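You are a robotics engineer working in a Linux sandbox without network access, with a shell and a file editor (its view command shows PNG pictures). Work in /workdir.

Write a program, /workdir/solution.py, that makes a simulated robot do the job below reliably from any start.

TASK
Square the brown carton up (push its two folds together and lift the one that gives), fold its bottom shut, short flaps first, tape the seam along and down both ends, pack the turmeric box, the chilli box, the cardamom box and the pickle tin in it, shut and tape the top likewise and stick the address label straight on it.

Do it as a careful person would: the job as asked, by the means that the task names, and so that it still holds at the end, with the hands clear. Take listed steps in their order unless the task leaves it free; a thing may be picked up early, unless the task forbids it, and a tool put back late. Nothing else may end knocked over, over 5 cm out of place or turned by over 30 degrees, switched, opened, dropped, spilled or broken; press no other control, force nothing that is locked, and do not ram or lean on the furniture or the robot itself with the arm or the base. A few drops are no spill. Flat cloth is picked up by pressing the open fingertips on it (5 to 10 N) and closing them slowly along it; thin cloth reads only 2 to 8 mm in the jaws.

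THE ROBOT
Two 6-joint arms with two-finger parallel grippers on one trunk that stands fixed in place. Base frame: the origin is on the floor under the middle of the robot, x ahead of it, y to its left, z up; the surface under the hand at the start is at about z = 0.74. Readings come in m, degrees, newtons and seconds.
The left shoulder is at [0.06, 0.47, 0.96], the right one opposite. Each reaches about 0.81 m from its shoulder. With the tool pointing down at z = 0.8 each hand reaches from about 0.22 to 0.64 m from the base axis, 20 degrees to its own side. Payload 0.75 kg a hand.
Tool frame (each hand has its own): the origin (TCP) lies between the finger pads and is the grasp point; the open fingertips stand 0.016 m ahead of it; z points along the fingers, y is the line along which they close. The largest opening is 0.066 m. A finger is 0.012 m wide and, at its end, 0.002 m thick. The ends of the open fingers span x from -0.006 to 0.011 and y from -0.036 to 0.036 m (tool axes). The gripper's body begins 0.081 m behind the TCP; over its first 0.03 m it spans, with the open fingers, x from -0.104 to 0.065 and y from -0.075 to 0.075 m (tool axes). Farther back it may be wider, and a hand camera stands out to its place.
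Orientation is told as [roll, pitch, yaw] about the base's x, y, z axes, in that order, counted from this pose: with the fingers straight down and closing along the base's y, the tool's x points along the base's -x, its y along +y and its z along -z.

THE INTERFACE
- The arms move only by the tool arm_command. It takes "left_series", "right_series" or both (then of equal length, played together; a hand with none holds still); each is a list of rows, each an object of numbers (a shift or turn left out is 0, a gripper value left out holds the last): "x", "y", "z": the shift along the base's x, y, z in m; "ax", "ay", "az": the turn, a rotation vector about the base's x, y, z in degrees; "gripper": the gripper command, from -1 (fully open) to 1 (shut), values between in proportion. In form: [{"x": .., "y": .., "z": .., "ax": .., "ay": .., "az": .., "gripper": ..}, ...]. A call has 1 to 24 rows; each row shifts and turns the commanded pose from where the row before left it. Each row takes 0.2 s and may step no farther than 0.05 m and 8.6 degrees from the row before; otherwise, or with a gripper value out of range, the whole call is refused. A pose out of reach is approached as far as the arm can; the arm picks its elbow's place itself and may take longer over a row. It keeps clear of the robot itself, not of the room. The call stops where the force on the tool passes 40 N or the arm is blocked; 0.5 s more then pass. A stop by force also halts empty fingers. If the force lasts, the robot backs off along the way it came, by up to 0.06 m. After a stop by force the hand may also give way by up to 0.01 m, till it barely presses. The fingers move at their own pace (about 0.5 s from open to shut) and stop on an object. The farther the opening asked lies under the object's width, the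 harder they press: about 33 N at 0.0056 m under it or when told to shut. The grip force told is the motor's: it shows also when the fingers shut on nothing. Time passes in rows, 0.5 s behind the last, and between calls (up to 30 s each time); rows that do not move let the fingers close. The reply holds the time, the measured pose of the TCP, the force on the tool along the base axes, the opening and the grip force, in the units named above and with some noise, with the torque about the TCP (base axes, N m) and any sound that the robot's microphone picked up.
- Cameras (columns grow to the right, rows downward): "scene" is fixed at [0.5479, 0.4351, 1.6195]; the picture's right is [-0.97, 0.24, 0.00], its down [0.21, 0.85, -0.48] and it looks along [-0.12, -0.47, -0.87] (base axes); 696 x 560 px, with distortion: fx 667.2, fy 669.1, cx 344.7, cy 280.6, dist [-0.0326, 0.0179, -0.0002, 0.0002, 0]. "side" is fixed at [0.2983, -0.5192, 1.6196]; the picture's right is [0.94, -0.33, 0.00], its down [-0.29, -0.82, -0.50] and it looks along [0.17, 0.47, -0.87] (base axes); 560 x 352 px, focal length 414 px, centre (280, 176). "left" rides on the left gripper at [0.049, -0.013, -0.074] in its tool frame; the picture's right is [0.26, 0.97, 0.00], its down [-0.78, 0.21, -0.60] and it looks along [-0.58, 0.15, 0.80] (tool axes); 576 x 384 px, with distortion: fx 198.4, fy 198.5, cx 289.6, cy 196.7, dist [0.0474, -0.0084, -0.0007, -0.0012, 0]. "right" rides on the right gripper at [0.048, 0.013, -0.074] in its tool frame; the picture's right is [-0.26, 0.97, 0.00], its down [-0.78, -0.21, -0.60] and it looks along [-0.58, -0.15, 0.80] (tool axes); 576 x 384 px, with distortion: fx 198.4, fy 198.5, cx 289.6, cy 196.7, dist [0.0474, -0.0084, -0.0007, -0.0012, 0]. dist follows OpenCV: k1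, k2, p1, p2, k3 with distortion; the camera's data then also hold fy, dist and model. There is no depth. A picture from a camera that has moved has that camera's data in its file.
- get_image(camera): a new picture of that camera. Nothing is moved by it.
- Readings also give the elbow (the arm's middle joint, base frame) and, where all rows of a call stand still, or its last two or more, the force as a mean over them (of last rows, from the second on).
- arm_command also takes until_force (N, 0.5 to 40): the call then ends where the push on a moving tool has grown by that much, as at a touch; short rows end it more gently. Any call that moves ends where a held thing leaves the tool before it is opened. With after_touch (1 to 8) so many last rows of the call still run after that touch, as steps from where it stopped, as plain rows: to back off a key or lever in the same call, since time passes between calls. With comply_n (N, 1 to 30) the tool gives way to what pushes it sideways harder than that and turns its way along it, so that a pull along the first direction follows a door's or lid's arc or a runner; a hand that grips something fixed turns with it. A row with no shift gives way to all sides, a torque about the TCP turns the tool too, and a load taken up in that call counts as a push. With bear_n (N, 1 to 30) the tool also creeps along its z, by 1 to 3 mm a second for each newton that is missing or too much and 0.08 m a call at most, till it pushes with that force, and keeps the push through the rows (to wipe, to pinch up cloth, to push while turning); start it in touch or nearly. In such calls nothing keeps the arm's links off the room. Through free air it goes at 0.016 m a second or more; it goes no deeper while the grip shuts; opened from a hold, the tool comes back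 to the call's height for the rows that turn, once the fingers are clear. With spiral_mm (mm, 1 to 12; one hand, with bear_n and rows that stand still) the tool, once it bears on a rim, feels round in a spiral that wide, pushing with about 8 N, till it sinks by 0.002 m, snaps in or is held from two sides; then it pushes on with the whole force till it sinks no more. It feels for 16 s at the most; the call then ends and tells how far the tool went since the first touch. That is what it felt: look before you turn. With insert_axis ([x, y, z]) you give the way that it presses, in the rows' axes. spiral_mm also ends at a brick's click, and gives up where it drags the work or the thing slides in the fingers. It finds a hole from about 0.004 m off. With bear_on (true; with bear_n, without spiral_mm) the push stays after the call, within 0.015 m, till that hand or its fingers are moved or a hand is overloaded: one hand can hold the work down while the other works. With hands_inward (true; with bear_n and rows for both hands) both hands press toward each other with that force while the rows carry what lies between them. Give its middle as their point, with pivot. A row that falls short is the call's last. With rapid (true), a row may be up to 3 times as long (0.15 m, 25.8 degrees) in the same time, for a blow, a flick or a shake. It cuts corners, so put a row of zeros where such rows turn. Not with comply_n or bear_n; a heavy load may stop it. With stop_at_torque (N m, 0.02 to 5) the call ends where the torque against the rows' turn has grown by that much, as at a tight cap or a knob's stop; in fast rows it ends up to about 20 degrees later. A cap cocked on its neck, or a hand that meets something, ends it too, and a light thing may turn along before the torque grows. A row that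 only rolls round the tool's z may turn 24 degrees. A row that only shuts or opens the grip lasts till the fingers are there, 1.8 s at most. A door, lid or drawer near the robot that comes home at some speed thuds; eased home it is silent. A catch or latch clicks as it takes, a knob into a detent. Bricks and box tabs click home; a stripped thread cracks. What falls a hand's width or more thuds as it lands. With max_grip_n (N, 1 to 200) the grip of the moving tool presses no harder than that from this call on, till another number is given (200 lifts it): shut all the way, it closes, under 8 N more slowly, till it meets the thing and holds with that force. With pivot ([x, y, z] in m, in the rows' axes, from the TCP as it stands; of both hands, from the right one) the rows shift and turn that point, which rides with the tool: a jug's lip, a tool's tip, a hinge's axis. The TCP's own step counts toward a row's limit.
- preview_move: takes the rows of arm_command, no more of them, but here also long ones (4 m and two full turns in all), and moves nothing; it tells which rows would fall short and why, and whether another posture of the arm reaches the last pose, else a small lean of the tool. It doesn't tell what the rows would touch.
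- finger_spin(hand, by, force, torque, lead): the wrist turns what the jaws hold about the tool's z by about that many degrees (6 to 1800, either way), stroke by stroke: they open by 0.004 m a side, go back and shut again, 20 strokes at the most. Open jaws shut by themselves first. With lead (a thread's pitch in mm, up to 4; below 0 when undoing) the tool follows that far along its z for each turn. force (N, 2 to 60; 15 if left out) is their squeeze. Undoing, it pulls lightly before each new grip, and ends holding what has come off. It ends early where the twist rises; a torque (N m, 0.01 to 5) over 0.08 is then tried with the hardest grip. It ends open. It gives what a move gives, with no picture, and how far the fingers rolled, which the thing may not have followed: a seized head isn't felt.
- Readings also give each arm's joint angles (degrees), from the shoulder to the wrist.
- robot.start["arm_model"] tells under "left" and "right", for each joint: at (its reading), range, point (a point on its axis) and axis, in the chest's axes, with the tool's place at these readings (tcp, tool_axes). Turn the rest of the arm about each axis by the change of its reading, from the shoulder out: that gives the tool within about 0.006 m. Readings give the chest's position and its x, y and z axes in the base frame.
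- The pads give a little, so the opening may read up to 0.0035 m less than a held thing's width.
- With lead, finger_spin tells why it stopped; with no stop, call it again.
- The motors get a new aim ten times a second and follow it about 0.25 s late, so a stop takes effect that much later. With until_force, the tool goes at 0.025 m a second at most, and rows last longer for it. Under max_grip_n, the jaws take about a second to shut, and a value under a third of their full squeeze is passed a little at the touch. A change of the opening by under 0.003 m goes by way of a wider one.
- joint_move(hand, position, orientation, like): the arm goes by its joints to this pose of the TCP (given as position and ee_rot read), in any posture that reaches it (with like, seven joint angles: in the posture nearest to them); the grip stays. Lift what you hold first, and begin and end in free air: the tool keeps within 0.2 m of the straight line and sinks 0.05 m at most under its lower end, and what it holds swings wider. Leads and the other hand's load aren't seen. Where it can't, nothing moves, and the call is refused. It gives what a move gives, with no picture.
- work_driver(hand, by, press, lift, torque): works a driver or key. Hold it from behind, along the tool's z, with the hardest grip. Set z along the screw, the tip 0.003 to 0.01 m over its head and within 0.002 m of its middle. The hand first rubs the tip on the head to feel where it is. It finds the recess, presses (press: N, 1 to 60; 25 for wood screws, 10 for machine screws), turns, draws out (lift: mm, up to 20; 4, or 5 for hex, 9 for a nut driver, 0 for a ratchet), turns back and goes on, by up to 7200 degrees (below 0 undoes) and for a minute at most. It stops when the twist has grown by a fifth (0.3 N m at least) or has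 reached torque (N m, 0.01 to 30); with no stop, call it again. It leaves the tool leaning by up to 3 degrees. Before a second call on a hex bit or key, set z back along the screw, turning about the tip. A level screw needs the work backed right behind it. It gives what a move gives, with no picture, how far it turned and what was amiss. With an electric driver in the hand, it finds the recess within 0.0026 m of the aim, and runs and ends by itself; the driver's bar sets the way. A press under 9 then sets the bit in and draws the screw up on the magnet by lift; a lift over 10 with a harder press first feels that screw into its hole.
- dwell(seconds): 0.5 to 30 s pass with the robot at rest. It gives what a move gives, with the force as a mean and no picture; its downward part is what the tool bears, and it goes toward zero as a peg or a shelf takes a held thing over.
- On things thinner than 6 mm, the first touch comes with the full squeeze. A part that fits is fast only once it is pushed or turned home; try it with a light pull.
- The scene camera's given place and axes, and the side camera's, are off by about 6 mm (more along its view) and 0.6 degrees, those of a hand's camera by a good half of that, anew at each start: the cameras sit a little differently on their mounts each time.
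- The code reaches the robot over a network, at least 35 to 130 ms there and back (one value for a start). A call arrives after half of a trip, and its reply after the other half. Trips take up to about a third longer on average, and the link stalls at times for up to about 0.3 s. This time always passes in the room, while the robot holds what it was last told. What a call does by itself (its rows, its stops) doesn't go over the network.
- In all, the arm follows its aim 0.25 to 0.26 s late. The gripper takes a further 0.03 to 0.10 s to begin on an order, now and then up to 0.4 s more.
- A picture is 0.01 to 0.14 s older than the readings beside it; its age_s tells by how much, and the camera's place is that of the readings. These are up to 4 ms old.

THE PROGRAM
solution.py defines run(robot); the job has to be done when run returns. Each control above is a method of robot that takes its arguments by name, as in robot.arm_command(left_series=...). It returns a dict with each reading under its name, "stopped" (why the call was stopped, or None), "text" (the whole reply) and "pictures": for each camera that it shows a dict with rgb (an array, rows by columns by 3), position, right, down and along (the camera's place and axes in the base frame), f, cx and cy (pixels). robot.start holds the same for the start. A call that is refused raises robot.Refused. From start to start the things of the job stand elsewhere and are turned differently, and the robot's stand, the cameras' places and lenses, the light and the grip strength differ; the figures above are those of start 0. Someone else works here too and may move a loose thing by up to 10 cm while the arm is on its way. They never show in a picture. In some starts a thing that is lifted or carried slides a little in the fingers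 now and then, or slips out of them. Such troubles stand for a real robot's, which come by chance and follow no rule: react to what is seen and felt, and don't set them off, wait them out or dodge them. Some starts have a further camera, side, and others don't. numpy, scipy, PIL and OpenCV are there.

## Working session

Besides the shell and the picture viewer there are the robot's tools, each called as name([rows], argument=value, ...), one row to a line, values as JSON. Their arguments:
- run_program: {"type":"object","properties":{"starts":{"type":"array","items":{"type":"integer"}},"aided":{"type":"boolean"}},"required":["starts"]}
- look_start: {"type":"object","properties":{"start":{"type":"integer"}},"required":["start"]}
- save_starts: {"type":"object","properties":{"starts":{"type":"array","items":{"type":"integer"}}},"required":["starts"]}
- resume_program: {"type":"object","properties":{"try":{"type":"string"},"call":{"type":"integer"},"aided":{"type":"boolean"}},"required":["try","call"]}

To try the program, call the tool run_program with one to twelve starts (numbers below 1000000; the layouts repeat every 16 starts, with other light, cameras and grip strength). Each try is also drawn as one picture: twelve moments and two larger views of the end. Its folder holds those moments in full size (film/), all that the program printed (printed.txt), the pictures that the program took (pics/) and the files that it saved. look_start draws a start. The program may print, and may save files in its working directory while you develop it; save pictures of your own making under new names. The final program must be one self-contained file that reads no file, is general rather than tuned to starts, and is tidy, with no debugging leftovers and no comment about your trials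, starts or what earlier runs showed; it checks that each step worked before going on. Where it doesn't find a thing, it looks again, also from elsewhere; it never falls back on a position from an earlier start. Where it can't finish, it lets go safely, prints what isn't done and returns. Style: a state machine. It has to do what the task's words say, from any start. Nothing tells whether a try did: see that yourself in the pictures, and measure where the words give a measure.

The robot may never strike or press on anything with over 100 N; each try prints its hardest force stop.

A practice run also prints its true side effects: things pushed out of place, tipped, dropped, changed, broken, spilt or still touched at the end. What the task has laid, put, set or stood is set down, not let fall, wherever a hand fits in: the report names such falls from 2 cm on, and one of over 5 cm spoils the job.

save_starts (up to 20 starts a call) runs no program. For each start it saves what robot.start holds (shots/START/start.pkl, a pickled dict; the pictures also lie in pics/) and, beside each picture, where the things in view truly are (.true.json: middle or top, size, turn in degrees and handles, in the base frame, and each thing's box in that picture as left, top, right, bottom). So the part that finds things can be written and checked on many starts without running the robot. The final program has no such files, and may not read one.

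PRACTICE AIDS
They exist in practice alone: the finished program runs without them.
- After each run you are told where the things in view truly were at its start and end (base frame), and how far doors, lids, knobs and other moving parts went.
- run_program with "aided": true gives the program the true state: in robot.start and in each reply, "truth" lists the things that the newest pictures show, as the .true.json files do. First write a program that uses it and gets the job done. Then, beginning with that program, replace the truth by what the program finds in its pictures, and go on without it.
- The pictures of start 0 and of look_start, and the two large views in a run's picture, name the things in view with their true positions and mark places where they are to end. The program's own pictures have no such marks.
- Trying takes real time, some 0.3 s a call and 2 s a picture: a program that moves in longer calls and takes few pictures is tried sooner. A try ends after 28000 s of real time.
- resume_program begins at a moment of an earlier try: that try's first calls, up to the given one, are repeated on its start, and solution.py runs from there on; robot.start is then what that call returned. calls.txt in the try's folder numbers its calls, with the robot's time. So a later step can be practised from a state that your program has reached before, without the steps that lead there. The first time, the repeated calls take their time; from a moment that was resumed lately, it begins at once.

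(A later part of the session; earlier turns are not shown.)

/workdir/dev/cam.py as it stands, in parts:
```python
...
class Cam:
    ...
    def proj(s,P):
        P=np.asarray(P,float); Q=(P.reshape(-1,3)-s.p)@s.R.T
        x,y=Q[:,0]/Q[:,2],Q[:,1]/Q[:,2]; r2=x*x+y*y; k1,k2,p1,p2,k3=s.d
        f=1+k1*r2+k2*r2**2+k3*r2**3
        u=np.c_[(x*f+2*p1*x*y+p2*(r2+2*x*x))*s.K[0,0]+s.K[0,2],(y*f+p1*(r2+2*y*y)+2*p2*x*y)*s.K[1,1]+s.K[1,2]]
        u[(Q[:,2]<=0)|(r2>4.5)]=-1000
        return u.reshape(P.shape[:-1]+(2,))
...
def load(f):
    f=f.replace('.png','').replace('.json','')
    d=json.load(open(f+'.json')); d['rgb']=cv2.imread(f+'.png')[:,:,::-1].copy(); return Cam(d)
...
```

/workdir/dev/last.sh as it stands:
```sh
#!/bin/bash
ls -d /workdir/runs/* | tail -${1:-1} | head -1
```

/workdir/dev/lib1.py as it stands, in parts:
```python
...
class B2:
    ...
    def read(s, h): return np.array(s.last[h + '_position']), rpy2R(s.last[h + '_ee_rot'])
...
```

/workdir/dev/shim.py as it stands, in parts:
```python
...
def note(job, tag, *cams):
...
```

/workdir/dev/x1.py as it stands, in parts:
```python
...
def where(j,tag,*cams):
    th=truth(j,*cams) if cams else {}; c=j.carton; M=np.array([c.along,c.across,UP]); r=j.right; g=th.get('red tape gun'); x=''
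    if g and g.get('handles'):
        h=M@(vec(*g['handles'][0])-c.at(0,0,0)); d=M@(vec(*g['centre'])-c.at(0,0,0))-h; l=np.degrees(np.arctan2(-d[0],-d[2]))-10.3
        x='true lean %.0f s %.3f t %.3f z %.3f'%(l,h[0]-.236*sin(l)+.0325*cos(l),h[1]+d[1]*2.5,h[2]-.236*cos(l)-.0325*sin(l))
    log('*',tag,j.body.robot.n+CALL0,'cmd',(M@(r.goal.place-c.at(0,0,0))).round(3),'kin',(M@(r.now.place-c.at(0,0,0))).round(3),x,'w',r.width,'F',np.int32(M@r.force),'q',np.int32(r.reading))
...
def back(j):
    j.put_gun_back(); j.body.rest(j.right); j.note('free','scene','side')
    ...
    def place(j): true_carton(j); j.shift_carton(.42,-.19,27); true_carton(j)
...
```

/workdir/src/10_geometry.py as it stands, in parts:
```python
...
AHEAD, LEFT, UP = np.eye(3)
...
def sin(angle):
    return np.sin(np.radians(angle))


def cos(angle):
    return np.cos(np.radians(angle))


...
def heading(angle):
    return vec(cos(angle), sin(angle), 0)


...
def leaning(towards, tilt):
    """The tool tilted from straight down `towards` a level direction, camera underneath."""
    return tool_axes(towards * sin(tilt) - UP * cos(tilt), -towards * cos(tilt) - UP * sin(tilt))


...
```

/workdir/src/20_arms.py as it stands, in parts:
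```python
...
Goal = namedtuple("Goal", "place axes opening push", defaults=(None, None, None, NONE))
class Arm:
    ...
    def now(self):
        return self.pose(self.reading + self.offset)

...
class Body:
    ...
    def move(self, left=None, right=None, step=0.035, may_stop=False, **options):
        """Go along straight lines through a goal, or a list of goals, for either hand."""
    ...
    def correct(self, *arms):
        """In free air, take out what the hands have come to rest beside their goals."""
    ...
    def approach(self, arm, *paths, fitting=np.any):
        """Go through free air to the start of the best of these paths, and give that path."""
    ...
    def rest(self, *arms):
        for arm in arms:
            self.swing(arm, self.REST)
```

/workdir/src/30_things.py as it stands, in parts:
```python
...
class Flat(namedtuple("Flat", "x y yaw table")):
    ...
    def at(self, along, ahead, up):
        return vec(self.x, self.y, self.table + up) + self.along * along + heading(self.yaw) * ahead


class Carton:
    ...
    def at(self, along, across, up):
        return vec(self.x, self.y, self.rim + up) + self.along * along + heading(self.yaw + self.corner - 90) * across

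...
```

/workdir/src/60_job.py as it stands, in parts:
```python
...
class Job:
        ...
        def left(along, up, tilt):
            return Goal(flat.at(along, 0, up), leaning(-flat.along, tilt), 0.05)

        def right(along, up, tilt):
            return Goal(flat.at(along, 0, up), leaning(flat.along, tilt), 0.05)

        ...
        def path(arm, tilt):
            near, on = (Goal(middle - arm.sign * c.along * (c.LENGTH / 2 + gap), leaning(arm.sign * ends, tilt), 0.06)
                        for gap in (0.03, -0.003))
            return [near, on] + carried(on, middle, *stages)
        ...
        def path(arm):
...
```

```bash
cd /workdir && cat dev/x1.py dev/shim.py dev/b.sh dev/lg.sh
```

```text
Job.see_gun_in_hand = true_gun_in_hand
def square(j):
    b=j.body; G=lambda p,R=None,o=None: Goal(None if p is None else vec(*p),R,o)
    X=0.446; yA=0.035; RL=lambda a: leaning(-LEFT,a)
    b.move(left=[G([.313,yA+0.012,0.86],RL(0),.05),G([.313,yA+0.012,0.79])])
    b.correct(j.left)
    b.move(left=[G([.313,yA+0.012,0.75]),G([.313,yA+0.2,0.75]),G([.313,yA+0.18,0.83]),G([X,yA+0.012,0.81],RL(8)),G([X,yA+0.012,0.75]),G([X,yA+0.2,0.75]),G([X-.015,yA+0.016,0.79],RL(18))],step=.02)
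    j.flat=Flat(.436,-.205,0,.74); j.square_up()
def where(j,tag,*cams):
    th=truth(j,*cams) if cams else {}; c=j.carton; M=np.array([c.along,c.across,UP]); r=j.right; g=th.get('red tape gun'); x=''
    if g and g.get('handles'):
        h=M@(vec(*g['handles'][0])-c.at(0,0,0)); d=M@(vec(*g['centre'])-c.at(0,0,0))-h; l=np.degrees(np.arctan2(-d[0],-d[2]))-10.3
        x='true lean %.0f s %.3f t %.3f z %.3f'%(l,h[0]-.236*sin(l)+.0325*cos(l),h[1]+d[1]*2.5,h[2]-.236*cos(l)-.0325*sin(l))
    log('*',tag,j.body.robot.n+CALL0,'cmd',(M@(r.goal.place-c.at(0,0,0))).round(3),'kin',(M@(r.now.place-c.at(0,0,0))).round(3),x,'w',r.width,'F',np.int32(M@r.force),'q',np.int32(r.reading))
def tape(j):
    true_carton(j,j.carton.upright); j.carton.flaps[:]=90
    b,c=j.body,j.carton; R=j.roller
    A=[R(-.165,-.055,-8),R(-.136,-.055,-8,6,0),R(-.136,-.008,-8,6,0),R(-.138,0,-8,0,0),R(-.137,.03,-8),R(-.114,.03,-8),R(-.114,.018,-8,0,-7),R(-.08,.018,-8,2,-7),R(-.01,.018,-8,2,-7)]
    B=[R(.09,.018,0,2,-7),R(.122,.018,5,2,-7),R(.145,.02,15,1,0),R(.148,.005,50),R(.14,-.008,52),R(.136,-.008,52,-6,0),R(.136,-.058,52,-6,-1)]
    b.approach(j.right,A+B)
    b.move(right=A[1],step=.005); where(j,'wall','side')
    b.move(right=A[2],step=.005); where(j,'up')
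    b.move(right=A[3:6],step=.005); where(j,'edge','side'); b.move(right=A[6],step=.004); where(j,'on','side')
    b.move(right=A[7:],step=.008); where(j,'top2','side')
    hold=leaning(-heading(c.yaw+50),62)
    b.move(left=[Goal(c.at(.085,0,.03)),Goal(c.at(.09,.07,.04),hold,.01)]); b.correct(j.left); j.note('released','scene')
    b.move(left=[Goal(c.at(.06,.062,.02)),Goal(c.at(.06,.062,.011),push=-10*UP)],step=.01)
    b.move(right=B[0],step=.008); where(j,'top3','scene'); j.B=B
def cut(j):
    b,c=j.body,j.carton; R=j.roller
    for g in j.B[1:]+[R(.14,-.058,38),R(.15,-.062,26),R(.16,-.066,14),R(.17,-.07,14),R(.19,-.07,14)]:
        b.move(right=g,step=.005); where(j,'','scene')
    b.move(right=R(.19,.05,20),step=.01); where(j,'away','scene')
    b.move(left=j.left.back(.1)); b.rest(j.left)
def back(j):
    j.put_gun_back(); j.body.rest(j.right); j.note('free','scene','side')
def flip(j):
    true_carton(j); j.carton.flaps[:]=90; j.turn_over(.44,-.22,-3); j.note('flipped','scene','side')
def run(robot):
    j,ck=begin(robot); ck=ck and ck.split('@')[0]
    if not ck:
        for a in j.body.arms: a.offset=OFF0[a.name]; j.body.start_afresh(a)
        j.gun=Gun(vec(.366,-.539,.769),about_z(10))
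    def place(j): true_carton(j); j.shift_carton(.42,-.19,27); true_carton(j)
    steps=[('stood',square),('placed',place),('short',Job.fold_short_flaps),('held',Job.fold_long_flaps),('gun',Job.take_gun),('top',tape),('cut',cut),('back',back),('flip',flip)]
    for n,f in steps[[s[0] for s in steps].index(ck)+1 if ck else 0:]:
        f(j); j.body.move(right=Goal()); checkpoint(j,n)

# ======================= DEV ONLY
import pickle, base64, json, time, traceback, sys
np.set_printoptions(precision=4, suppress=True, linewidth=170)
LOG = open('log.txt', 'w')
def log(*a): print(*a, file=LOG); LOG.flush()
class Rec:
    def __init__(s, r): s._r = r; s.start = r.start; s.Refused = r.Refused; s.n = 0; s.truth = {}; s.last = r.start
    def __getattr__(s, n):
        def f(**k):
            t0 = s.last.get('t', 0); o = getattr(s._r, n)(**k); s.n += 1
            if 'left_position' in o: s.last = o
            rows = len(k.get('left_series') or k.get('right_series') or [])
            if o.get('stopped') or (rows and o['t'] - t0 < .2 * rows): log('  !!', n, s.n, o.get('t'), str(o.get('stopped'))[:150], '|', '' if o.get('stopped') else o['text'][-350:].replace('\n', ' '))
            if n == 'joint_move': log('  jm', np.int32(k['like']), np.int32(o[k['hand'] + '_joint angles']), round(o['t'] - t0, 1))
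            for kk in o:
                if 'sound' in kk or 'hear' in kk: log('  sound', kk, s.n + CALL0, o[kk])
            for t in o.get('truth') or []: s.truth[t['name']] = t
            return o
        return f
def show(job, tag=''):
    for a in job.body.arms:
        g, n = a.goal, a.now
        log(' ', tag, a.name[0], n.place.round(3), 'e', np.int32(np.round((n.place - g.place) * 1000)), np.int32(np.round(rotvec(n.axes @ g.axes.T))), 'F', np.int32(a.force), 'q', np.int32(a.reading), 'w', a.width)
def truth(job, *cams):
    r = job.body.robot; r.truth = {}
    for c in cams or ('scene',): r.get_image(camera=c)
    return r.truth
def note(job, tag, *cams):
    s = ''; th = {}
    if cams and LOOKS:
        th = truth(job, *cams)
        for n in sorted(th):
            if 'now' in th[n] and ('wall' not in n or 'left' in n) and abs(th[n]['now']) > 2: s += ' %s=%d' % (''.join(w[0] for w in n.split()[2:]), th[n]['now'])
        for n in th:
            if n == 'brown carton' or 'tape' in n: s += ' | %s %s y%s t%s' % (n[-6:], th[n].get('centre'), th[n].get('yaw'), th[n].get('tilt'))
    log('*', tag, 'call', job.body.robot.n + CALL0, 't', job.body.time, s); show(job); return th
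Job.note = note
LOOKS = True; CALL0 = 0
def checkpoint(job, name):
    r = job.body.robot; job.body.robot = None
    pickle.dump((r.n + CALL0, job, {k: v for k, v in r.last.items() if k not in ('pictures', 'truth')}), open('ck_%s.pkl' % name, 'wb')); job.body.robot = r
    log('== checkpoint', name, 'call', r.n + CALL0, 't', job.body.time)
class _U(pickle.Unpickler):
    def find_class(s, m, n): return globals()[n] if n in globals() and not m.startswith(('numpy', 'builtins', 'collections', 'scipy')) else super().find_class(m, n)
def begin(robot):
    """gives (job, name of the checkpoint resumed or None)"""
    global CALL0
    import io, types
    m = types.ModuleType(__name__); m.__dict__.update(globals()); sys.modules.setdefault(__name__, m); sys.modules[__name__].__dict__.update(globals())
    robot = Rec(robot)
    if 'left_position' not in robot.start: robot.start = robot.last = robot.dwell(seconds=.5)
    if robot.start['t'] > 1:
        best = min(((_U(io.BytesIO(base64.b64decode(v))).load(), k) for k, v in RESUME.items()), key=lambda a: abs(a[0][1].body.time - robot.start['t']))
        (CALL0, job, _), name = best; job.body.robot = robot; job.body.take(robot.start)
        for a in job.body.arms: a.__dict__ = dict(Arm(a.name).__dict__, **a.__dict__)
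        return job, name
    return Job(robot), None
def true_carton(job, upright=False):
    th = note(job, 'see', 'side'); K = ('', ' back wall', ' left wall', ' right wall'); W = {k: th.get('brown carton' + k) for k in K}
    for cam in ('scene', 'left', 'right'):
      if not (W[''] and W[' back wall']): th = dict(th, **truth(job, cam)); W = {k: th.get('brown carton' + k) for k in W}
    assert W['']['tilt'] > 45 or 'DRY' in globals(), 'carton is flat'
    c = job.carton = job.carton or Carton(.47, -.09, -10, .74, upright)
    if W['']['tilt'] == 0: return
    P = {k: vec(*v['centre']) for k, v in W.items() if v}
    mid = (P[''] + P[' back wall']) / 2 if ' back wall' in P else P[''] + heading(wrap(W['']['yaw'] + 90, 180)) * (-.087 if c.upright else .087)
    c.x, c.y = mid[:2]; c.yaw = wrap(W['']['yaw'] + 90, 180); c.corner = 90 + wrap(bearing(mid - P['']) - c.yaw, 180)
    log('  carton', mid, c.yaw, c.corner)
Job.see_carton = true_carton
def true_gun_in_hand(job):
    th = note(job, 'gun', 'right'); g = th.get('red tape gun')
    if not g: return
    a = job.right; _, _, tcp, R = a.chain(a.reading + a.offset); G = about_z(g['yaw']) @ about_y(g['tilt']); old = job.gun_in_hand.at(Gun.ROLLER)
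    job.gun_in_hand = Gun(R.T @ (vec(*g['handles'][0]) - tcp), R.T @ G); log('  roller', old, job.gun_in_hand.at(Gun.ROLLER))
OFF0 = {'right': vec(-1.1, -0.2, 0.9, 3.5, -2.7, -3.6), 'left': vec(1.5, -0.8, 1.3, -2.1, -3.7, -2.2)}
#!/bin/bash
# b.sh exp [run:checkpoint ...] : builds solution.py = src + shim + exp (+ embedded checkpoints), dry-runs each entry
cd /workdir; X=$1; shift; cat src/*.py dev/shim.py $X > solution.py
python3 - "$@" >> solution.py <<'P'
import sys,glob,base64
print('RESUME =',{a.split(':')[1]+'@'+a.split(':')[0]:base64.b64encode(open(glob.glob('/workdir/runs/'+a.split(':')[0]+'*/ck_'+a.split(':')[1]+'.pkl')[0],'rb').read()).decode() for a in sys.argv[1:] if a!='0'})
P
[ -n "$NODRY" ] || for a in "${@:-0}"; do python3 dev/dry2.py $a 2>&1 | tail -6; done; date
#!/bin/bash
R=$(/workdir/dev/last.sh); date; echo $R; cat $R/log.txt; ls $R/pics | grep png | sed 's/.png//' | tr '\n' ' '; tail -1 $R/calls.txt
```

```bash
cd /workdir && dev/lg.sh | cut -c1-230; cat dev/dry2.py dev/mont.py dev/cam.py
```

```text
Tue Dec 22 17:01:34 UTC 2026
/workdir/runs/044_start0
* see call 105 t 184.7  bbf=89 fbf=90 lbf=89 lw=89 rbf=92 | carton [0.335, -0.243, 0.876] y-62.0 t90 | pe gun [0.505, -0.395, 1.16] y110.0 t90
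   l [ 0.385 -0.131  0.934] e [ 5  1 23] [-3 -2  0] F [ 3  0 11] q [59 40 61  3 36  0] w 0.0651
   r [ 0.486 -0.34   1.019] e [-4  1 -8] [0 1 0] F [ 2  0 -5] q [  1 -14 115 -73 -27  73] w 0.0217
  carton [ 0.412 -0.203  0.876] 28.0 89.45099777093222
* wall 109 cmd [-0.136  0.    -0.055] kin [-0.118  0.002 -0.046] true lean -5 s -0.138 t -0.003 z -0.054 w 0.0228 F [-10   5  -8] q [  1   0 136 -38 -53  37]
  sound heard 110 rip, rip
* up 110 cmd [-0.136  0.    -0.008] kin [-0.116  0.001 -0.004]  w 0.0228 F [ -5   0 -11] q [  2  -7 132 -42 -45  44]
* edge 112 cmd [-0.114  0.     0.03 ] kin [-0.118  0.002  0.033] true lean -5 s -0.123 t -0.002 z 0.028 w 0.0219 F [-2  7 -3] q [  5 -13 130 -42 -35  44]
  sound heard 113 rip
* on 114 cmd [-0.114 -0.     0.018] kin [-0.133 -0.004  0.004] true lean -3 s -0.136 t -0.010 z -0.000 w 0.0219 F [-3  0  0] q [  4 -11 132 -41 -37  39]
* top2 116 cmd [-0.01  -0.     0.018] kin [-0.054 -0.007  0.003] true lean 22 s -0.136 t -0.017 z -0.002 w 0.0297 F [-14   8  -3] q [ 26 -16 136  -3 -29   5]
  sound heard 117 snap
* released call 119 t 204.4  bbf=89 fbf=90 lbf=89 rbf=92 | carton [0.229, -0.049, 0.876] y-64.0 t90 | pe gun [0.429, -0.272, 1.053] y86.0 t94
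   l [ 0.433 -0.091  0.962] e [ 1  0 -1] [0 0 0] F [-9  8  0] q [ 40  48  51  65  62 -82] w 0.0102
   r [ 0.406 -0.214  0.928] e [-11  -2 -13] [-2  1  1] F [ 4  3 -5] q [ 30 -16 136  -2 -29   8] w 0.0214
* top3 122 cmd [0.09  0.    0.018] kin [ 0.084 -0.009 -0.002] true lean 3 s 0.084 t -0.006 z -0.013 w 0.0214 F [-7 -6 -4] q [ 57  -9 130  41 -38 -36]
== checkpoint top call 123 t 210.7
  sound heard 124 rip
*  125 cmd [ 0.122 -0.     0.018] kin [ 0.106 -0.004 -0.001] true lean 14 s 0.085 t -0.005 z -0.012 w 0.0227 F [-11  -7  -4] q [ 65  -5 124  50 -43 -49]
  sound heard 126 rip
*  127 cmd [0.145 0.    0.02 ] kin [0.136 0.005 0.025] true lean 24 s 0.114 t 0.003 z 0.018 w 0.0234 F [-6 -4 -1] q [ 73   0 116  56 -48 -64]
*  129 cmd [ 0.148 -0.     0.005] kin [0.138 0.005 0.014] true lean 58 s 0.117 t 0.003 z 0.019 w 0.0219 F [-7 -5  0] q [  83   18  102   61  -56 -100]
*  131 cmd [ 0.14   0.    -0.008] kin [0.131 0.007 0.012] true lean 61 s 0.110 t 0.004 z 0.018 w 0.0219 F [3 0 6] q [  83   19  104   58  -57 -100]
*  133 cmd [ 0.136 -0.    -0.008] kin [0.09  0.011 0.007] true lean 60 s 0.077 t 0.006 z 0.004 w 0.0214 F [ 9  6 -8] q [  80   18  105   59  -57 -102]
  sound heard 134 snap
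*  135 cmd [ 0.136  0.    -0.058] kin [ 0.085  0.014 -0.026] true lean 68 s 0.062 t 0.005 z -0.014 w 0.0226 F [ 0 -1  7] q [ 80  24 108  54 -62 -96]
*  137 cmd [ 0.14  -0.    -0.058] kin [ 0.103  0.012 -0.039] true lean 54 s 0.066 t 0.004 z -0.025 w 0.0241 F [ 1  6 -1] q [ 78  17 113  53 -60 -79]
*  139 cmd [ 0.15  -0.    -0.062] kin [ 0.118  0.014 -0.04 ] true lean 44 s 0.069 t 0.003 z -0.030 w 0.0246 F [0 5 1] q [ 76  13 116  51 -60 -66]
*  141 cmd [ 0.16   0.    -0.066] kin [ 0.124  0.015 -0.05 ] true lean 33 s 0.070 t 0.004 z -0.051 w 0.0256 F [0 4 1] q [ 72   9 121  49 -59 -51]
*  143 cmd [ 0.17  0.   -0.07] kin [ 0.125  0.018 -0.059] true lean 36 s 0.064 t 0.001 z -0.055 w 0.0262 F [-15  -4   4] q [ 72  11 120  49 -60 -51]
*  145 cmd [ 0.19 -0.   -0.07] kin [ 0.132  0.022 -0.061] true lean 39 s 0.062 t -0.002 z -0.053 w 0.0274 F [-18  -3   3] q [ 73  14 117  52 -61 -54]
  sound heard 146 rip
* away 147 cmd [0.19 0.   0.05] kin [0.184 0.003 0.048] true lean 23 s 0.173 t -0.018 z 0.032 w 0.0218 F [ -1   1 -10] q [ 80   6 103  66 -50 -81]
== checkpoint cut call 150 t 237.5
  sound heard 151 snap
  jm [  4 -13   0 110 -73   6  76] [  3 -12   0 112 -72   5  75] 1.3
* free call 163 t 262.3  | carton [0.232, -0.042, 0.876] y-62.0 t90
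   l [0.319 0.448 1.174] e [-5  1 19] [ 1 -1 -1] F [1 0 1] q [  3 -34 100   1  86   0] w 0.0103
   r [ 0.323 -0.449  1.16 ] e [ 0 -2  5] [1 2 0] F [ 0  1 -6] q [  4 -32 101  -2  86   2] w 0.0497
== checkpoint back call 164 t 263.2
* see call 165 t 263.2  | carton [0.232, -0.042, 0.876] y-62.0 t90
   l [0.319 0.448 1.174] e [-5  1 19] [ 1 -1 -1] F [0 0 0] q [  3 -34 100   1  86   0] w 0.0103
   r [ 0.323 -0.447  1.162] e [0 0 7] [ 0 -1  1] F [3 0 6] q [  5 -34 103  -3  83   2] w 0.0497
  carton [ 0.3088 -0.0012  0.876 ] 28.0 90.0
  jm [ 38   2   0 135   2 -13   2] [ 38   3   0 135   2 -13   2] 1.4
  !! arm_command 67 268.8 stopped in row 6 (left hand): the force on the tool passed its limit at 41 N (the readings are from after the stop); the commanded pose is now the mea | 
134_side 138_side 142_side 144_side 146_side 150_scene 153_scene 156_scene 158_scene 160_scene 162_scene 164_scene 166_scene 168_scene 170_scene 172_scene 174_scene 176_scene 178_scene 195_scene 196_side 198_side 199_scene 200_lef
import sys,os,pickle,numpy as np,json,glob,types
os.makedirs('/tmp/dry',exist_ok=True); os.chdir('/tmp/dry')
M=types.ModuleType('solution'); sys.modules['solution']=M; exec(compile(open('/workdir/solution.py').read(),'/workdir/solution.py','exec'),M.__dict__)
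class Fake:
    class Refused(Exception): pass
    def __init__(s):
        s.start=pickle.load(open('/workdir/shots/%s/start.pkl'%os.environ.get('ST',0),'rb'))
        if sys.argv[1]!='0':
            r,c=sys.argv[1].split(':'); n,_,last=M._U(open(glob.glob(f'/workdir/runs/{r}*/ck_{c}.pkl')[0],'rb')).load(); s.start.update(last); print('resume',sys.argv[1],'call',n)
        s.L=dict(s.start); s.A={h:M.Arm(h) for h in ('left','right')}; s.q={h:np.delete(s.start[h+'_joint angles'],2) for h in s.A}
        for a in s.A.values(): a.point=np.zeros(3); a.LOW=a.LOW-4; a.HIGH=a.HIGH+4
        s.c={h:s.A[h].pose(s.q[h]) for h in s.A}
    def arm_command(s,**k):
        for h,a in s.A.items():
            for r in k.get(h+'_series',[]):
                s.c[h]=M.Goal(s.c[h].place+[r.get(x,0) for x in 'xyz'],M.turn([r.get('a'+x,0) for x in 'xyz'])@s.c[h].axes)
                s.q[h]=min(a.postures(s.c[h]),key=lambda q:abs(q-s.q[h]).sum())
                if 'gripper' in r: s.L[h+'_gripper_width']=round((1-r['gripper'])*.033,4)
            s.L[h+'_joint angles']=list(np.insert(s.q[h],2,0))
        s.L['t']=round(s.L['t']+.2*len(k.get('left_series') or k.get('right_series'))+.8,1); s.L['stopped']=None
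        return dict(s.L)
    def joint_move(s,hand,like,**k):
        s.q[hand]=np.delete(like,2); s.c[hand]=s.A[hand].pose(s.q[hand]); s.L[hand+'_joint angles']=like; s.L['t']+=2; return dict(s.L)
    def dwell(s,**k): return dict(s.L)
    def get_image(s,**k): return {'pictures':s.start.get('pictures'),'truth':json.load(open('/workdir/shots/%s/pics/000_scene.true.json'%os.environ.get('ST',0)))['things']}
M.DRY=True; F=Fake(); M.run(F); print('dry ok, t',F.L['t'])
#!/usr/bin/env python3
"""mont.py out cols scale files...  (file[:x0,y0,x1,y1])"""
import sys,cv2,numpy as np,os
out,cols,sc=sys.argv[1],int(sys.argv[2]),float(sys.argv[3])
ims=[]
for f in sys.argv[4:]:
    crop=None
    if ':' in f: f,c=f.split(':'); crop=list(map(int,c.split(',')))
    im=cv2.imread(f)
    if crop: im=im[crop[1]:crop[3],crop[0]:crop[2]]
    im=cv2.resize(im,None,fx=sc,fy=sc,interpolation=cv2.INTER_CUBIC if sc>1 else cv2.INTER_AREA)
    g=float(os.environ.get('G',0.8))
    im=(255*(im/255.)**g).astype(np.uint8)
    cv2.putText(im,os.path.basename(f)[:-4],(4,14),0,0.5,(0,255,255),1)
    ims.append(im)
H=max(i.shape[0] for i in ims);W=max(i.shape[1] for i in ims)
rows=(len(ims)+cols-1)//cols
M=np.zeros((rows*H,cols*W,3),np.uint8)
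for k,i in enumerate(ims): M[k//cols*H:k//cols*H+i.shape[0],k%cols*W:k%cols*W+i.shape[1]]=i
cv2.imwrite(out,M); print(M.shape)
import numpy as np, cv2, json, pickle
class Cam:
    def __init__(s, d):
        s.p=np.array(d['position'],float); s.R=np.array([d['right'],d['down'],d['along']],float)
        s.K=np.array([[d['f'],0,d['cx']],[0,d.get('fy',d['f']),d['cy']],[0,0,1]]); s.d=np.array(d.get('dist',[0]*5),float); s.rgb=d.get('rgb')
    def proj(s,P):
        P=np.asarray(P,float); Q=(P.reshape(-1,3)-s.p)@s.R.T
        x,y=Q[:,0]/Q[:,2],Q[:,1]/Q[:,2]; r2=x*x+y*y; k1,k2,p1,p2,k3=s.d
        f=1+k1*r2+k2*r2**2+k3*r2**3
        u=np.c_[(x*f+2*p1*x*y+p2*(r2+2*x*x))*s.K[0,0]+s.K[0,2],(y*f+p1*(r2+2*y*y)+2*p2*x*y)*s.K[1,1]+s.K[1,2]]
        u[(Q[:,2]<=0)|(r2>4.5)]=-1000
        return u.reshape(P.shape[:-1]+(2,))
    def ray(s,uv):
        n=cv2.undistortPoints(np.array(uv,float).reshape(-1,1,2),s.K,s.d).reshape(-1,2)
        return np.c_[n,np.ones(len(n))]@s.R
    def onz(s,uv,z):
        r=s.ray(uv); return s.p+r*((z-s.p[2])/r[:,2])[:,None]
    def top(s,z,x0=0.1,x1=0.9,y0=-0.8,y1=0.5,res=0.001):
        X,Y=np.meshgrid(np.arange(x1,x0,-res),np.arange(y1,y0,-res),indexing='ij')
        u=s.proj(np.dstack([X,Y,X*0+z])).astype(np.float32)
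        return cv2.remap(s.rgb,u[...,0],u[...,1],cv2.INTER_CUBIC)
def load(f):
    f=f.replace('.png','').replace('.json','')
    d=json.load(open(f+'.json')); d['rgb']=cv2.imread(f+'.png')[:,:,::-1].copy(); return Cam(d)
_G={}
def lib():
    if not _G:
        import os; c=os.getcwd(); os.chdir('/tmp'); exec(open('/workdir/dev/lib0.py').read()+open('/workdir/dev/lib1.py').read(),_G); os.chdir(c)
    return _G
def loadh(f,st=0):
    G=lib(); c=load(f); h='left' if 'left' in f.split('/')[-1] else 'right'
    S=pickle.load(open('/workdir/shots/%d/start.pkl'%st,'rb')); c0=Cam(S['pictures'][h]); p0=np.array(S[h+'_position']); R0=G['rpy2R'](S[h+'_ee_rot'])
    mp=R0.T@(c0.p-p0); mR=c0.R@R0
    R=c.R.T@mR; p=c.p-R@mp
    qs=[G['ik'](h,p,R,fl) for fl in (0,1)]; q=min(qs,key=lambda q:abs(q[3]))
    p,R=G['fk'](h,q+G['OFF'][h]); c.p=p+R@mp; c.R=mR@R.T; return c
```

```bash
cd /workdir && python3 - <<'P'
s=open('dev/x1.py').read()
a=s.index("    A=[R(-.165"); b=s.index("def back(j)")
s=s[:a]+'''    A=[R(-.165,-.055,-8),R(-.136,-.055,-8,6,0),R(-.136,-.008,-8,6,2),R(-.138,0,-8,0,2),R(-.137,.032,-8,0,2),R(-.095,.032,-8,3,0),R(-.095,.018,-8,3,0),R(-.09,.018,-8,3,-7),R(-.01,.018,-8,3,-7)]
    B=[R(.09,.018,0,3,-7),R(.118,.018,5,3,-7),R(.135,.022,12,3,0),R(.165,.022,25,3,0),R(.165,0,50,2,-1),R(.152,-.022,52,1,-2),R(.136,-.025,52,-6,-2),R(.136,-.058,52,-6,-3)]
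    b.approach(j.right,A+B)
    b.move(right=A[1],step=.005); where(j,'wall')
    b.move(right=A[2],step=.005); where(j,'up')
    b.move(right=A[3:6],step=.005); where(j,'edge','side'); b.move(right=A[6:8],step=.004); where(j,'on','side')
    assert j.right.now.place[2]>c.rim+.008
    b.move(right=A[8:],step=.008); where(j,'top2','side')
    assert j.right.width<.027
    hold=leaning(-heading(c.yaw+50),62)
    b.move(left=[Goal(c.at(.085,0,.03)),Goal(c.at(.09,.07,.04),hold,.01)]); b.correct(j.left); j.note('released','scene')
    b.move(left=[Goal(c.at(.06,.062,.02)),Goal(c.at(.06,.062,.011),push=-10*UP)],step=.01)
    b.move(right=B[0],step=.008); where(j,'top3','scene'); j.B=B
def cut(j):
    b,c=j.body,j.carton; R=j.roller
    for g in j.B[1:]+[R(.14,-.058,38),R(.15,-.062,26),R(.16,-.066,14),R(.17,-.07,14),R(.19,-.07,14)]:
        b.move(right=g,step=.005); where(j,'','scene')
    b.move(right=R(.19,.05,20),step=.01); where(j,'away','scene')
    b.move(left=j.left.back(.1)); b.rest(j.left)
'''+s[b:]
open('dev/x1.py','w').write(s)
P
dev/b.sh dev/x1.py 043:gun
```

```text
    f(j); j.body.move(right=Goal()); checkpoint(j,n)
    ~^^^
  File "/workdir/solution.py", line 840, in tape
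    assert j.right.now.place[2]>c.rim+.008
           ^^^^^^^^^^^^^^^^^^^^^^^^^^^^^^^
AssertionError
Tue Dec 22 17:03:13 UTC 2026
```

resume_program(try="043_start0", call=104, aided=true)

```text
start 0: the program ran to its end; ended at 296 s after 84 calls; force stops 0; side effects: none; picture: runs/045_start0/film.png
truly, at the start (base frame, m): brown carton middle [0.446, -0.085, 0.742], turned -90.0 degrees; turmeric box middle [0.313, 0.108, 0.757], turned -90.0 degrees; brown carton inside top [0.401, -0.085, 0.828], turned -90.0 degrees; chilli box middle [0.371, 0.229, 0.757], turned -142.0 degrees; cardamom box middle [0.453, 0.101, 0.755], turned 70.0 degrees; pickle tin middle [0.473, 0.26, 0.761], turned 174.0 degrees; address label middle [0.566, 0.165, 0.815], turned -90.0 degrees; brown carton left bottom flap middle [0.356, -0.05, 0.749], turned to 0.0 degrees (shut 90.0, open 0.0); brown carton front bottom flap middle [0.352, -0.085, 0.742], turned to 0.0 degrees (shut 90.0, open 0.0); brown carton left wall middle [0.446, -0.05, 0.749], turned to 2.0 degrees (shut 90.0, open 0.0); brown carton back bottom flap middle [0.352, -0.255, 0.752], turned to 0.0 degrees (shut 90.0, open 0.0); brown carton back wall middle [0.446, -0.255, 0.752], turned to 178.0 degrees (shut 90.0, open 0.0); brown carton left top flap middle [0.536, -0.05, 0.749], turned to 0.0 degrees (shut 90.0, open 0.0); brown carton front top flap middle [0.54, -0.085, 0.742], turned to 0.0 degrees (shut 90.0, open 0.0); brown carton back top flap middle [0.54, -0.255, 0.752], turned to 0.0 degrees (shut 90.0, open 0.0); label feeder middle [0.592, 0.165, 0.777], turned -90.0 degrees
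truly, at the end (base frame, m): brown carton middle [0.516, -0.228, 0.792], turned -93.0 degrees; turmeric box middle [0.349, 0.232, 0.757], turned -24.0 degrees; brown carton inside top [0.429, -0.223, 0.748], turned -93.0 degrees; chilli box middle [0.366, 0.293, 0.757], turned 175.0 degrees; cardamom box middle [0.445, 0.253, 0.755], turned 73.0 degrees; pickle tin middle [0.48, 0.31, 0.761], turned 160.0 degrees; address label middle [0.566, 0.165, 0.815], turned -90.0 degrees; brown carton right top flap middle [0.423, -0.346, 0.882], turned to -0.0 degrees (shut 90.0, open 0.0); brown carton left top flap middle [0.436, -0.102, 0.882], turned to -0.2 degrees (shut 90.0, open 0.0); brown carton left wall middle [0.436, -0.102, 0.792], turned to 89.3 degrees (shut 90.0, open 0.0); brown carton right wall middle [0.422, -0.346, 0.792], turned to 89.3 degrees (shut 90.0, open 0.0); red tape gun middle [0.457, -0.507, 0.769], turned 10.0 degrees; brown carton left bottom flap middle [0.434, -0.145, 0.746], turned to 89.8 degrees (shut 90.0, open 0.0); brown carton right bottom flap middle [0.424, -0.302, 0.746], turned to 89.9 degrees (shut 90.0, open 0.0); brown carton front top flap middle [0.515, -0.228, 0.886], turned to 1.3 degrees (shut 90.0, open 0.0); brown carton back top flap middle [0.342, -0.22, 0.886], turned to -0.3 degrees (shut 90.0, open 0.0)
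truly, parts that move: brown carton left bottom flap turns from 90 (shut) to 0 (open) degrees: 0 at the start, 0 to 90 on the way, 89.8 at the end; brown carton front bottom flap turns from 90 (shut) to 0 (open) degrees: 0 at the start, 0 to 90.3 on the way, 90.1 at the end; brown carton left wall turns from 90 (shut) to 0 (open) degrees: 2 at the start, 2 to 89.4 on the way, 89.3 at the end; brown carton back bottom flap turns from 90 (shut) to 0 (open) degrees: 0 at the start, 0 to 90 on the way, 89.9 at the end; brown carton back wall turns from 90 (shut) to 0 (open) degrees: 178 at the start, 90.7 to 178 on the way, 90.7 at the end; brown carton left top flap turns from 90 (shut) to 0 (open) degrees: 0 at the start, -0.2 to 0 on the way, -0.2 at the end; brown carton front top flap turns from 90 (shut) to 0 (open) degrees: 0 at the start, 0 to 1.4 on the way, 1.3 at the end; brown carton back top flap turns from 90 (shut) to 0 (open) degrees: 0 at the start, -0.7 to 0 on the way, -0.3 at the end
```

```bash
cd /workdir && dev/lg.sh | cut -c1-250
```

```text
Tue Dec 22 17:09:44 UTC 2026
/workdir/runs/045_start0
* see call 105 t 184.7  bbf=89 fbf=90 lbf=89 lw=89 rbf=92 | carton [0.335, -0.243, 0.876] y-62.0 t90 | pe gun [0.505, -0.395, 1.16] y110.0 t90
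   l [ 0.385 -0.131  0.934] e [ 5  1 23] [-3 -2  0] F [ 3  0 11] q [59 40 61  3 36  0] w 0.0651
   r [ 0.486 -0.34   1.019] e [-4  1 -8] [0 1 0] F [ 2  0 -5] q [  1 -14 115 -73 -27  73] w 0.0217
  carton [ 0.412 -0.203  0.876] 28.0 89.45099777093222
* wall 108 cmd [-0.136  0.    -0.055] kin [-0.118  0.001 -0.046]  w 0.0228 F [-10   6  -8] q [  1   0 136 -38 -54  37]
  sound heard 109 rip, rip
* up 109 cmd [-0.136  0.    -0.008] kin [-0.113  0.003  0.001]  w 0.0234 F [ -5   0 -11] q [  2  -7 132 -42 -45  45]
* edge 111 cmd [-0.095 -0.     0.032] kin [-0.078  0.002  0.038] true lean -7 s -0.084 t -0.000 z 0.033 w 0.0218 F [-2  8 -5] q [ 10 -15 131 -37 -33  43]
  sound heard 112 snap, rip
* on 113 cmd [-0.09  -0.     0.018] kin [-0.08   0.001  0.018] true lean -9 s -0.080 t -0.003 z 0.016 w 0.0218 F [-3  4  7] q [ 11 -13 133 -33 -35  38]
  sound heard 114 rip, rip
* top2 115 cmd [-0.01  -0.     0.018] kin [ 0.    -0.005  0.019] true lean -8 s 0.002 t -0.009 z 0.016 w 0.0218 F [-1  6  1] q [ 31 -17 135  -1 -30   9]
* released call 118 t 204.7  bbf=89 fbf=90 lbf=90 lw=89 rbf=92 | carton [0.333, -0.241, 0.876] y-62.0 t90 | pe gun [0.426, -0.269, 1.073] y96.0 t94
   l [ 0.432 -0.092  0.965] e [1 0 2] [0 0 0] F [-11   8   0] q [ 40  48  50  65  62 -82] w 0.0103
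   r [ 0.406 -0.203  0.941] e [-11   8   0] [0 1 1] F [5 2 1] q [ 31 -17 136  -1 -30   9] w 0.0218
  sound heard 120 rip, rip
* top3 121 cmd [0.09  0.    0.018] kin [ 0.103 -0.004  0.018] true lean -1 s 0.107 t -0.009 z 0.017 w 0.0218 F [-5 -4  4] q [ 59 -10 128  41 -39 -34]
== checkpoint top call 122 t 210.9
*  124 cmd [0.118 0.    0.018] kin [ 0.134 -0.014  0.001] true lean 5 s 0.137 t -0.016 z -0.001 w 0.0218 F [-5 -5 -5] q [ 67  -5 125  49 -42 -45]
*  126 cmd [0.135 0.    0.022] kin [ 0.151 -0.007  0.019] true lean 10 s 0.156 t -0.010 z 0.017 w 0.0218 F [-7 -5 -6] q [ 72  -2 119  55 -46 -57]
*  128 cmd [0.165 0.    0.022] kin [ 0.179 -0.007  0.018] true lean 24 s 0.181 t -0.012 z 0.017 w 0.0218 F [-8 -4 -6] q [ 81   6 108  62 -51 -76]
*  130 cmd [ 0.165 -0.    -0.   ] kin [ 0.169 -0.004 -0.005] true lean 51 s 0.170 t -0.011 z -0.006 w 0.0218 F [-9 -4 -3] q [ 86  21 100  63 -56 -98]
*  132 cmd [ 0.152 -0.    -0.022] kin [ 0.152 -0.002 -0.026] true lean 52 s 0.153 t -0.007 z -0.029 w 0.0218 F [1 0 0] q [ 85  22 103  60 -58 -96]
  sound heard 133 rip
*  134 cmd [ 0.136  0.    -0.025] kin [ 0.114  0.005 -0.021] true lean 47 s 0.138 t -0.011 z -0.043 w 0.0238 F [14  5 -7] q [ 82  21 106  58 -58 -96]
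*  136 cmd [ 0.136 -0.    -0.058] kin [ 0.112  0.003 -0.055] true lean 47 s 0.136 t -0.014 z -0.078 w 0.0238 F [6 0 0] q [ 82  25 108  56 -61 -91]
*  138 cmd [ 0.14   0.    -0.058] kin [ 0.132 -0.    -0.055] true lean 31 s 0.162 t -0.016 z -0.072 w 0.0242 F [ 8  4 -7] q [ 80  17 113  53 -59 -76]
*  140 cmd [ 0.15  -0.    -0.062] kin [ 0.143  0.001 -0.058] true lean 19 s 0.177 t -0.014 z -0.070 w 0.0242 F [ 9  5 -7] q [ 78  14 117  52 -59 -63]
*  142 cmd [ 0.16  -0.    -0.066] kin [ 0.162  0.002 -0.056] true lean 7 s 0.196 t -0.017 z -0.060 w 0.024 F [10  5 -3] q [ 76  10 121  48 -58 -48]
*  144 cmd [ 0.17  0.   -0.07] kin [ 0.168  0.003 -0.062] true lean 7 s 0.201 t -0.022 z -0.066 w 0.0235 F [-4 -4  1] q [ 76  12 120  49 -59 -48]
*  146 cmd [ 0.19  0.   -0.07] kin [ 0.18   0.001 -0.072] true lean 9 s 0.208 t -0.015 z -0.077 w 0.0228 F [-7 -4 -2] q [ 78  14 117  52 -60 -51]
  sound heard 147 snap
* away 148 cmd [ 0.19 -0.    0.05] kin [0.182 0.002 0.05 ] true lean 15 s 0.209 t -0.015 z 0.044 w 0.0228 F [  1   1 -10] q [ 80   5 103  66 -50 -81]
== checkpoint cut call 151 t 239.4
  jm [  4 -13   0 110 -73   6  76] [  4 -12   0 112 -72   5  75] 1.2
* free call 164 t 264.5  bbf=90 fbf=90 lbf=89 rbf=92 | carton [0.334, -0.24, 0.876] y-61.0 t90 | pe gun [0.457, -0.507, 0.769] y10.0 t0
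   l [0.318 0.447 1.172] e [-5  0 17] [ 1 -1 -1] F [ 1 -1  0] q [  4 -34 100   0  86   2] w 0.0103
   r [ 0.321 -0.449  1.16 ] e [-3 -2  5] [0 2 0] F [ 0  0 -3] q [  5 -33 101  -3  86   3] w 0.0494
== checkpoint back call 165 t 265.4
* see call 166 t 265.4  bbf=90 fbf=90 lbf=89 rbf=92 | carton [0.334, -0.24, 0.876] y-61.0 t90 | pe gun [0.457, -0.507, 0.769] y10.0 t0
   l [0.318 0.448 1.172] e [-5  1 17] [ 1 -1 -1] F [ 0 -1  0] q [  4 -34 100   0  86   2] w 0.0103
   r [ 0.324 -0.447  1.162] e [1 0 7] [ 0 -1  0] F [3 1 5] q [  5 -34 103  -3  83   2] w 0.0494
  carton [ 0.4101 -0.1978  0.876 ] 29.0 89.99999999999999
  jm [ 51  17   0 108   5 -11   0] [ 51  17   0 108   4 -10   0] 1.4
* pinched call 178 t 279.0  bbf=90 fbf=90 lbf=89 lw=89 rbf=92 | carton [0.333, -0.241, 0.877] y-61.0 t90
   l [ 0.346 -0.089  0.852] e [-4  0 -3] [0 0 0] F [-8 16  6] q [ 62  42 101   5 -37   0] w 0.0606
   r [ 0.473 -0.311  0.856] e [ 2 -4  1] [ 0 -1  0] F [17 -6 -5] q [ 1 42 80 42 92 50] w 0.0597
* half call 181 t 285.6  bbf=90 fbf=90 lbf=89 lw=89 rbf=90 | carton [0.396, -0.216, 0.87] y-93.0 t7
   l [ 0.433 -0.085  0.941] e [ 1  0 -9] [ 2  2 -1] F [-2  9  2] q [ 39  49  73 -66 -55 -34] w 0.0602
   r [ 0.421 -0.335  0.961] e [ 2 -2 11] [ 1 -1  0] F [-4 -6  0] q [-11  26 117  79  99 -52] w 0.06
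* over call 183 t 290.7  fbf=90 lbf=89 lw=89 rbf=89 | carton [0.523, -0.227, 0.85] y-92.0 t106
   l [ 0.446 -0.094  0.851] e [ -1   2 -13] [4 1 0] F [-11  16   0] q [  44   56   49 -132  -45  -67] w 0.0602
   r [ 0.434 -0.347  0.87 ] e [ 1 -3  7] [1 1 2] F [-1 -6 -5] q [  -5   20  113   53   69 -125] w 0.0601
* flipped call 187 t 295.1  lbf=89 lw=89 rbf=89 | carton [0.516, -0.228, 0.792] y-93.0 t90 | pe gun [0.457, -0.507, 0.769] y10.0 t0
   l [ 0.448 -0.045  0.834] e [-1  3 -8] [3 1 0] F [ 9 -8 -4] q [  41   50   61 -133  -44  -72] w 0.0602
   r [ 0.431 -0.392  0.848] e [0 0 6] [1 1 2] F [-1  1 -5] q [ -10   22  112   46   69 -126] w 0.0601
== checkpoint flip call 188 t 296.1
135_side 142_side 144_side 146_side 149_scene 152_scene 155_scene 157_scene 159_scene 161_scene 163_scene 165_scene 167_scene 169_scene 171_scene 173_scene 175_scene 177_scene 179_scene 196_scene 197_side 199_side 200_scene 201_left 202_right 211_sid
```

```bash
cd /workdir && R=runs/045_start0/pics; python3 dev/mont.py v/a.png 3 2.6 $R/142_side.png:200,90,420,260 $R/144_side.png:200,90,420,260 $R/146_side.png:200,90,420,260 $R/197_side.png:200,90,420,260 $R/196_scene.png:230,130,450,300 $R/165_scene.png:230,130,450,300; ls $R | tail -32 | grep png | tr '\n' ' '; sed -n '108,114p' runs/045_start0/calls.txt | cut -c1-200
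```

```text
(884, 1716, 3)
171_scene.png 173_scene.png 175_scene.png 177_scene.png 179_scene.png 196_scene.png 197_side.png 199_side.png 200_scene.png 201_left.png 202_right.png 211_side.png 215_side.png 217_side.png 220_scene.png 221_side.png 108 189.0 s arm_command
109 191.6 s arm_command
110 195.9 s arm_command
111 195.9 s get_image
112 197.9 s arm_command
113 198.0 s get_image
114 200.6 s arm_command
```

View /workdir/v/a.png

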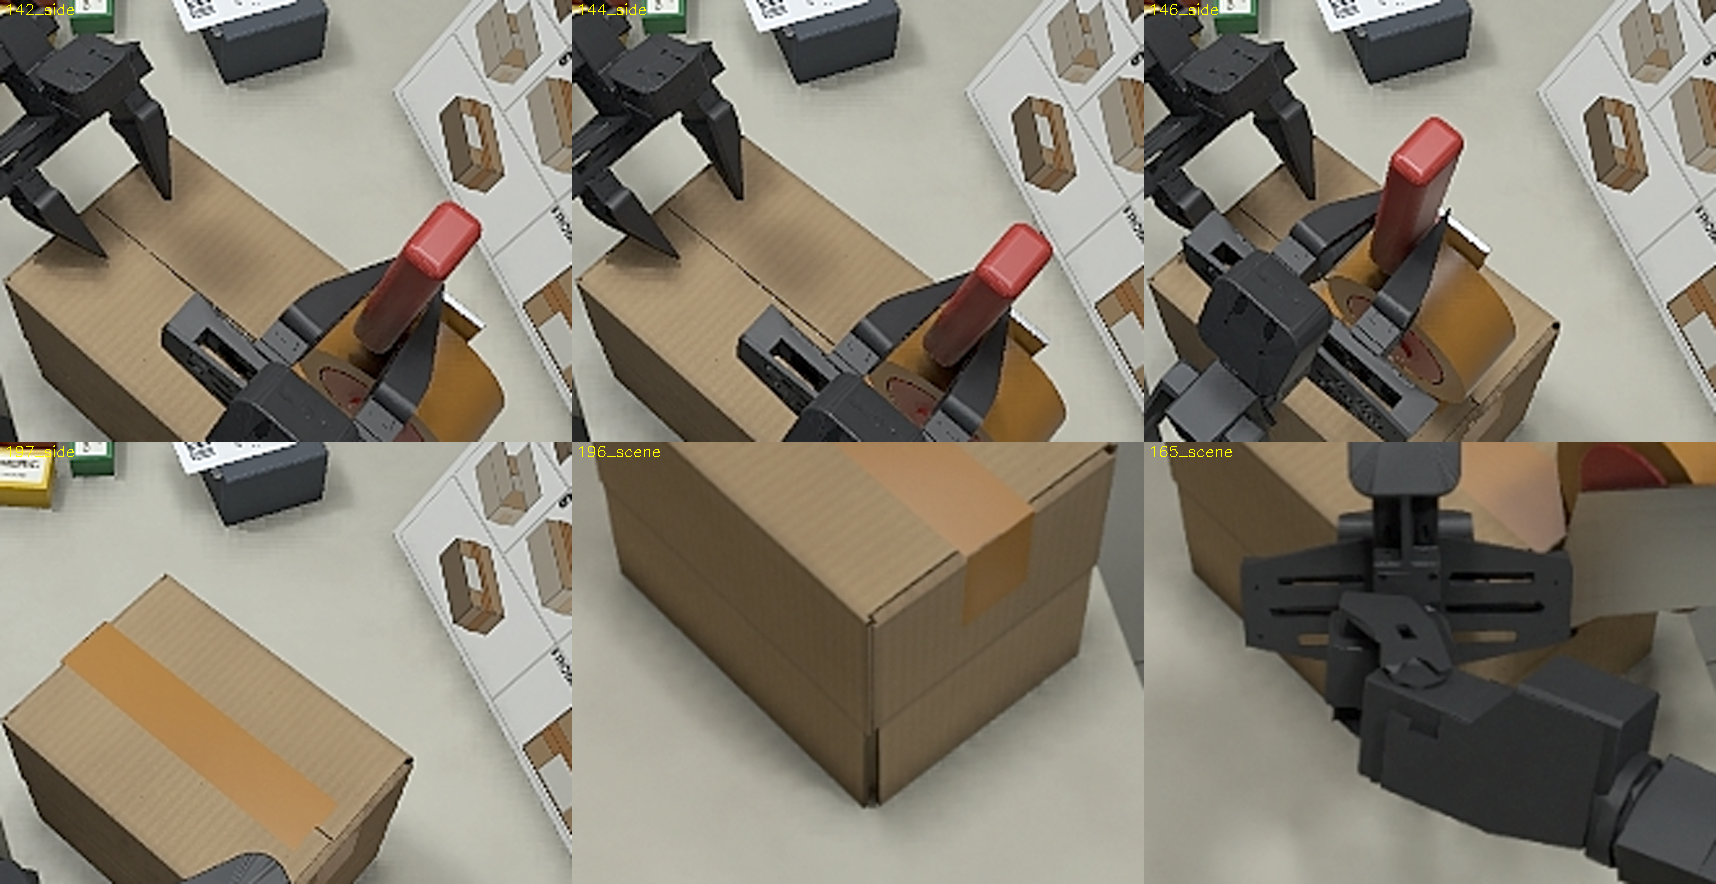

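```bash
cd /workdir && cat > dev/face.py <<'P'
# face.py out x y yaw rim  file:face ... (face = L,R,T) rectified views, 3 px/mm, ticks each 10 mm
import sys,cv2,numpy as np
sys.path.insert(0,'/workdir/dev'); from cam import *
x,y,yaw,rim=map(float,sys.argv[2:6]); a=np.radians(yaw); T=np.array([np.cos(a),np.sin(a),0]); S=np.array([-T[1],T[0],0]); Z=np.array([0,0,1.]); C=np.array([x,y,rim]); ims=[]
for f in sys.argv[6:]:
    f,k=f.split(':'); c=load(f); u,v=np.meshgrid(np.arange(-.11,.11,.0005),np.arange(.03,-.12,-.0005) if k!='T' else np.arange(.14,-.14,-.0005))
    P=C+u[...,None]*T+(v[...,None]*Z+S*.124*(1 if k=='L' else -1) if k!='T' else v[...,None]*S+Z*.006)
    m=c.proj(P).astype(np.float32); im=cv2.remap(c.rgb,m[...,0],m[...,1],cv2.INTER_CUBIC)[:,:,::-1].copy()
    for i in range(0,len(im),20): im[i,:8 if i%100!=60 else 16]=255
    ims.append(np.pad(im,((0,560-len(im)),(0,4),(0,0))))
cv2.imwrite(sys.argv[1],(255*(np.hstack(ims)/255.)**.7).astype(np.uint8))
P
R=runs/045_start0/pics; python3 dev/face.py v/a.png .410 -.198 29 .923 $R/196_scene.png:L $R/197_side.png:R $R/197_side.png:T
```

```text
(no output)
```

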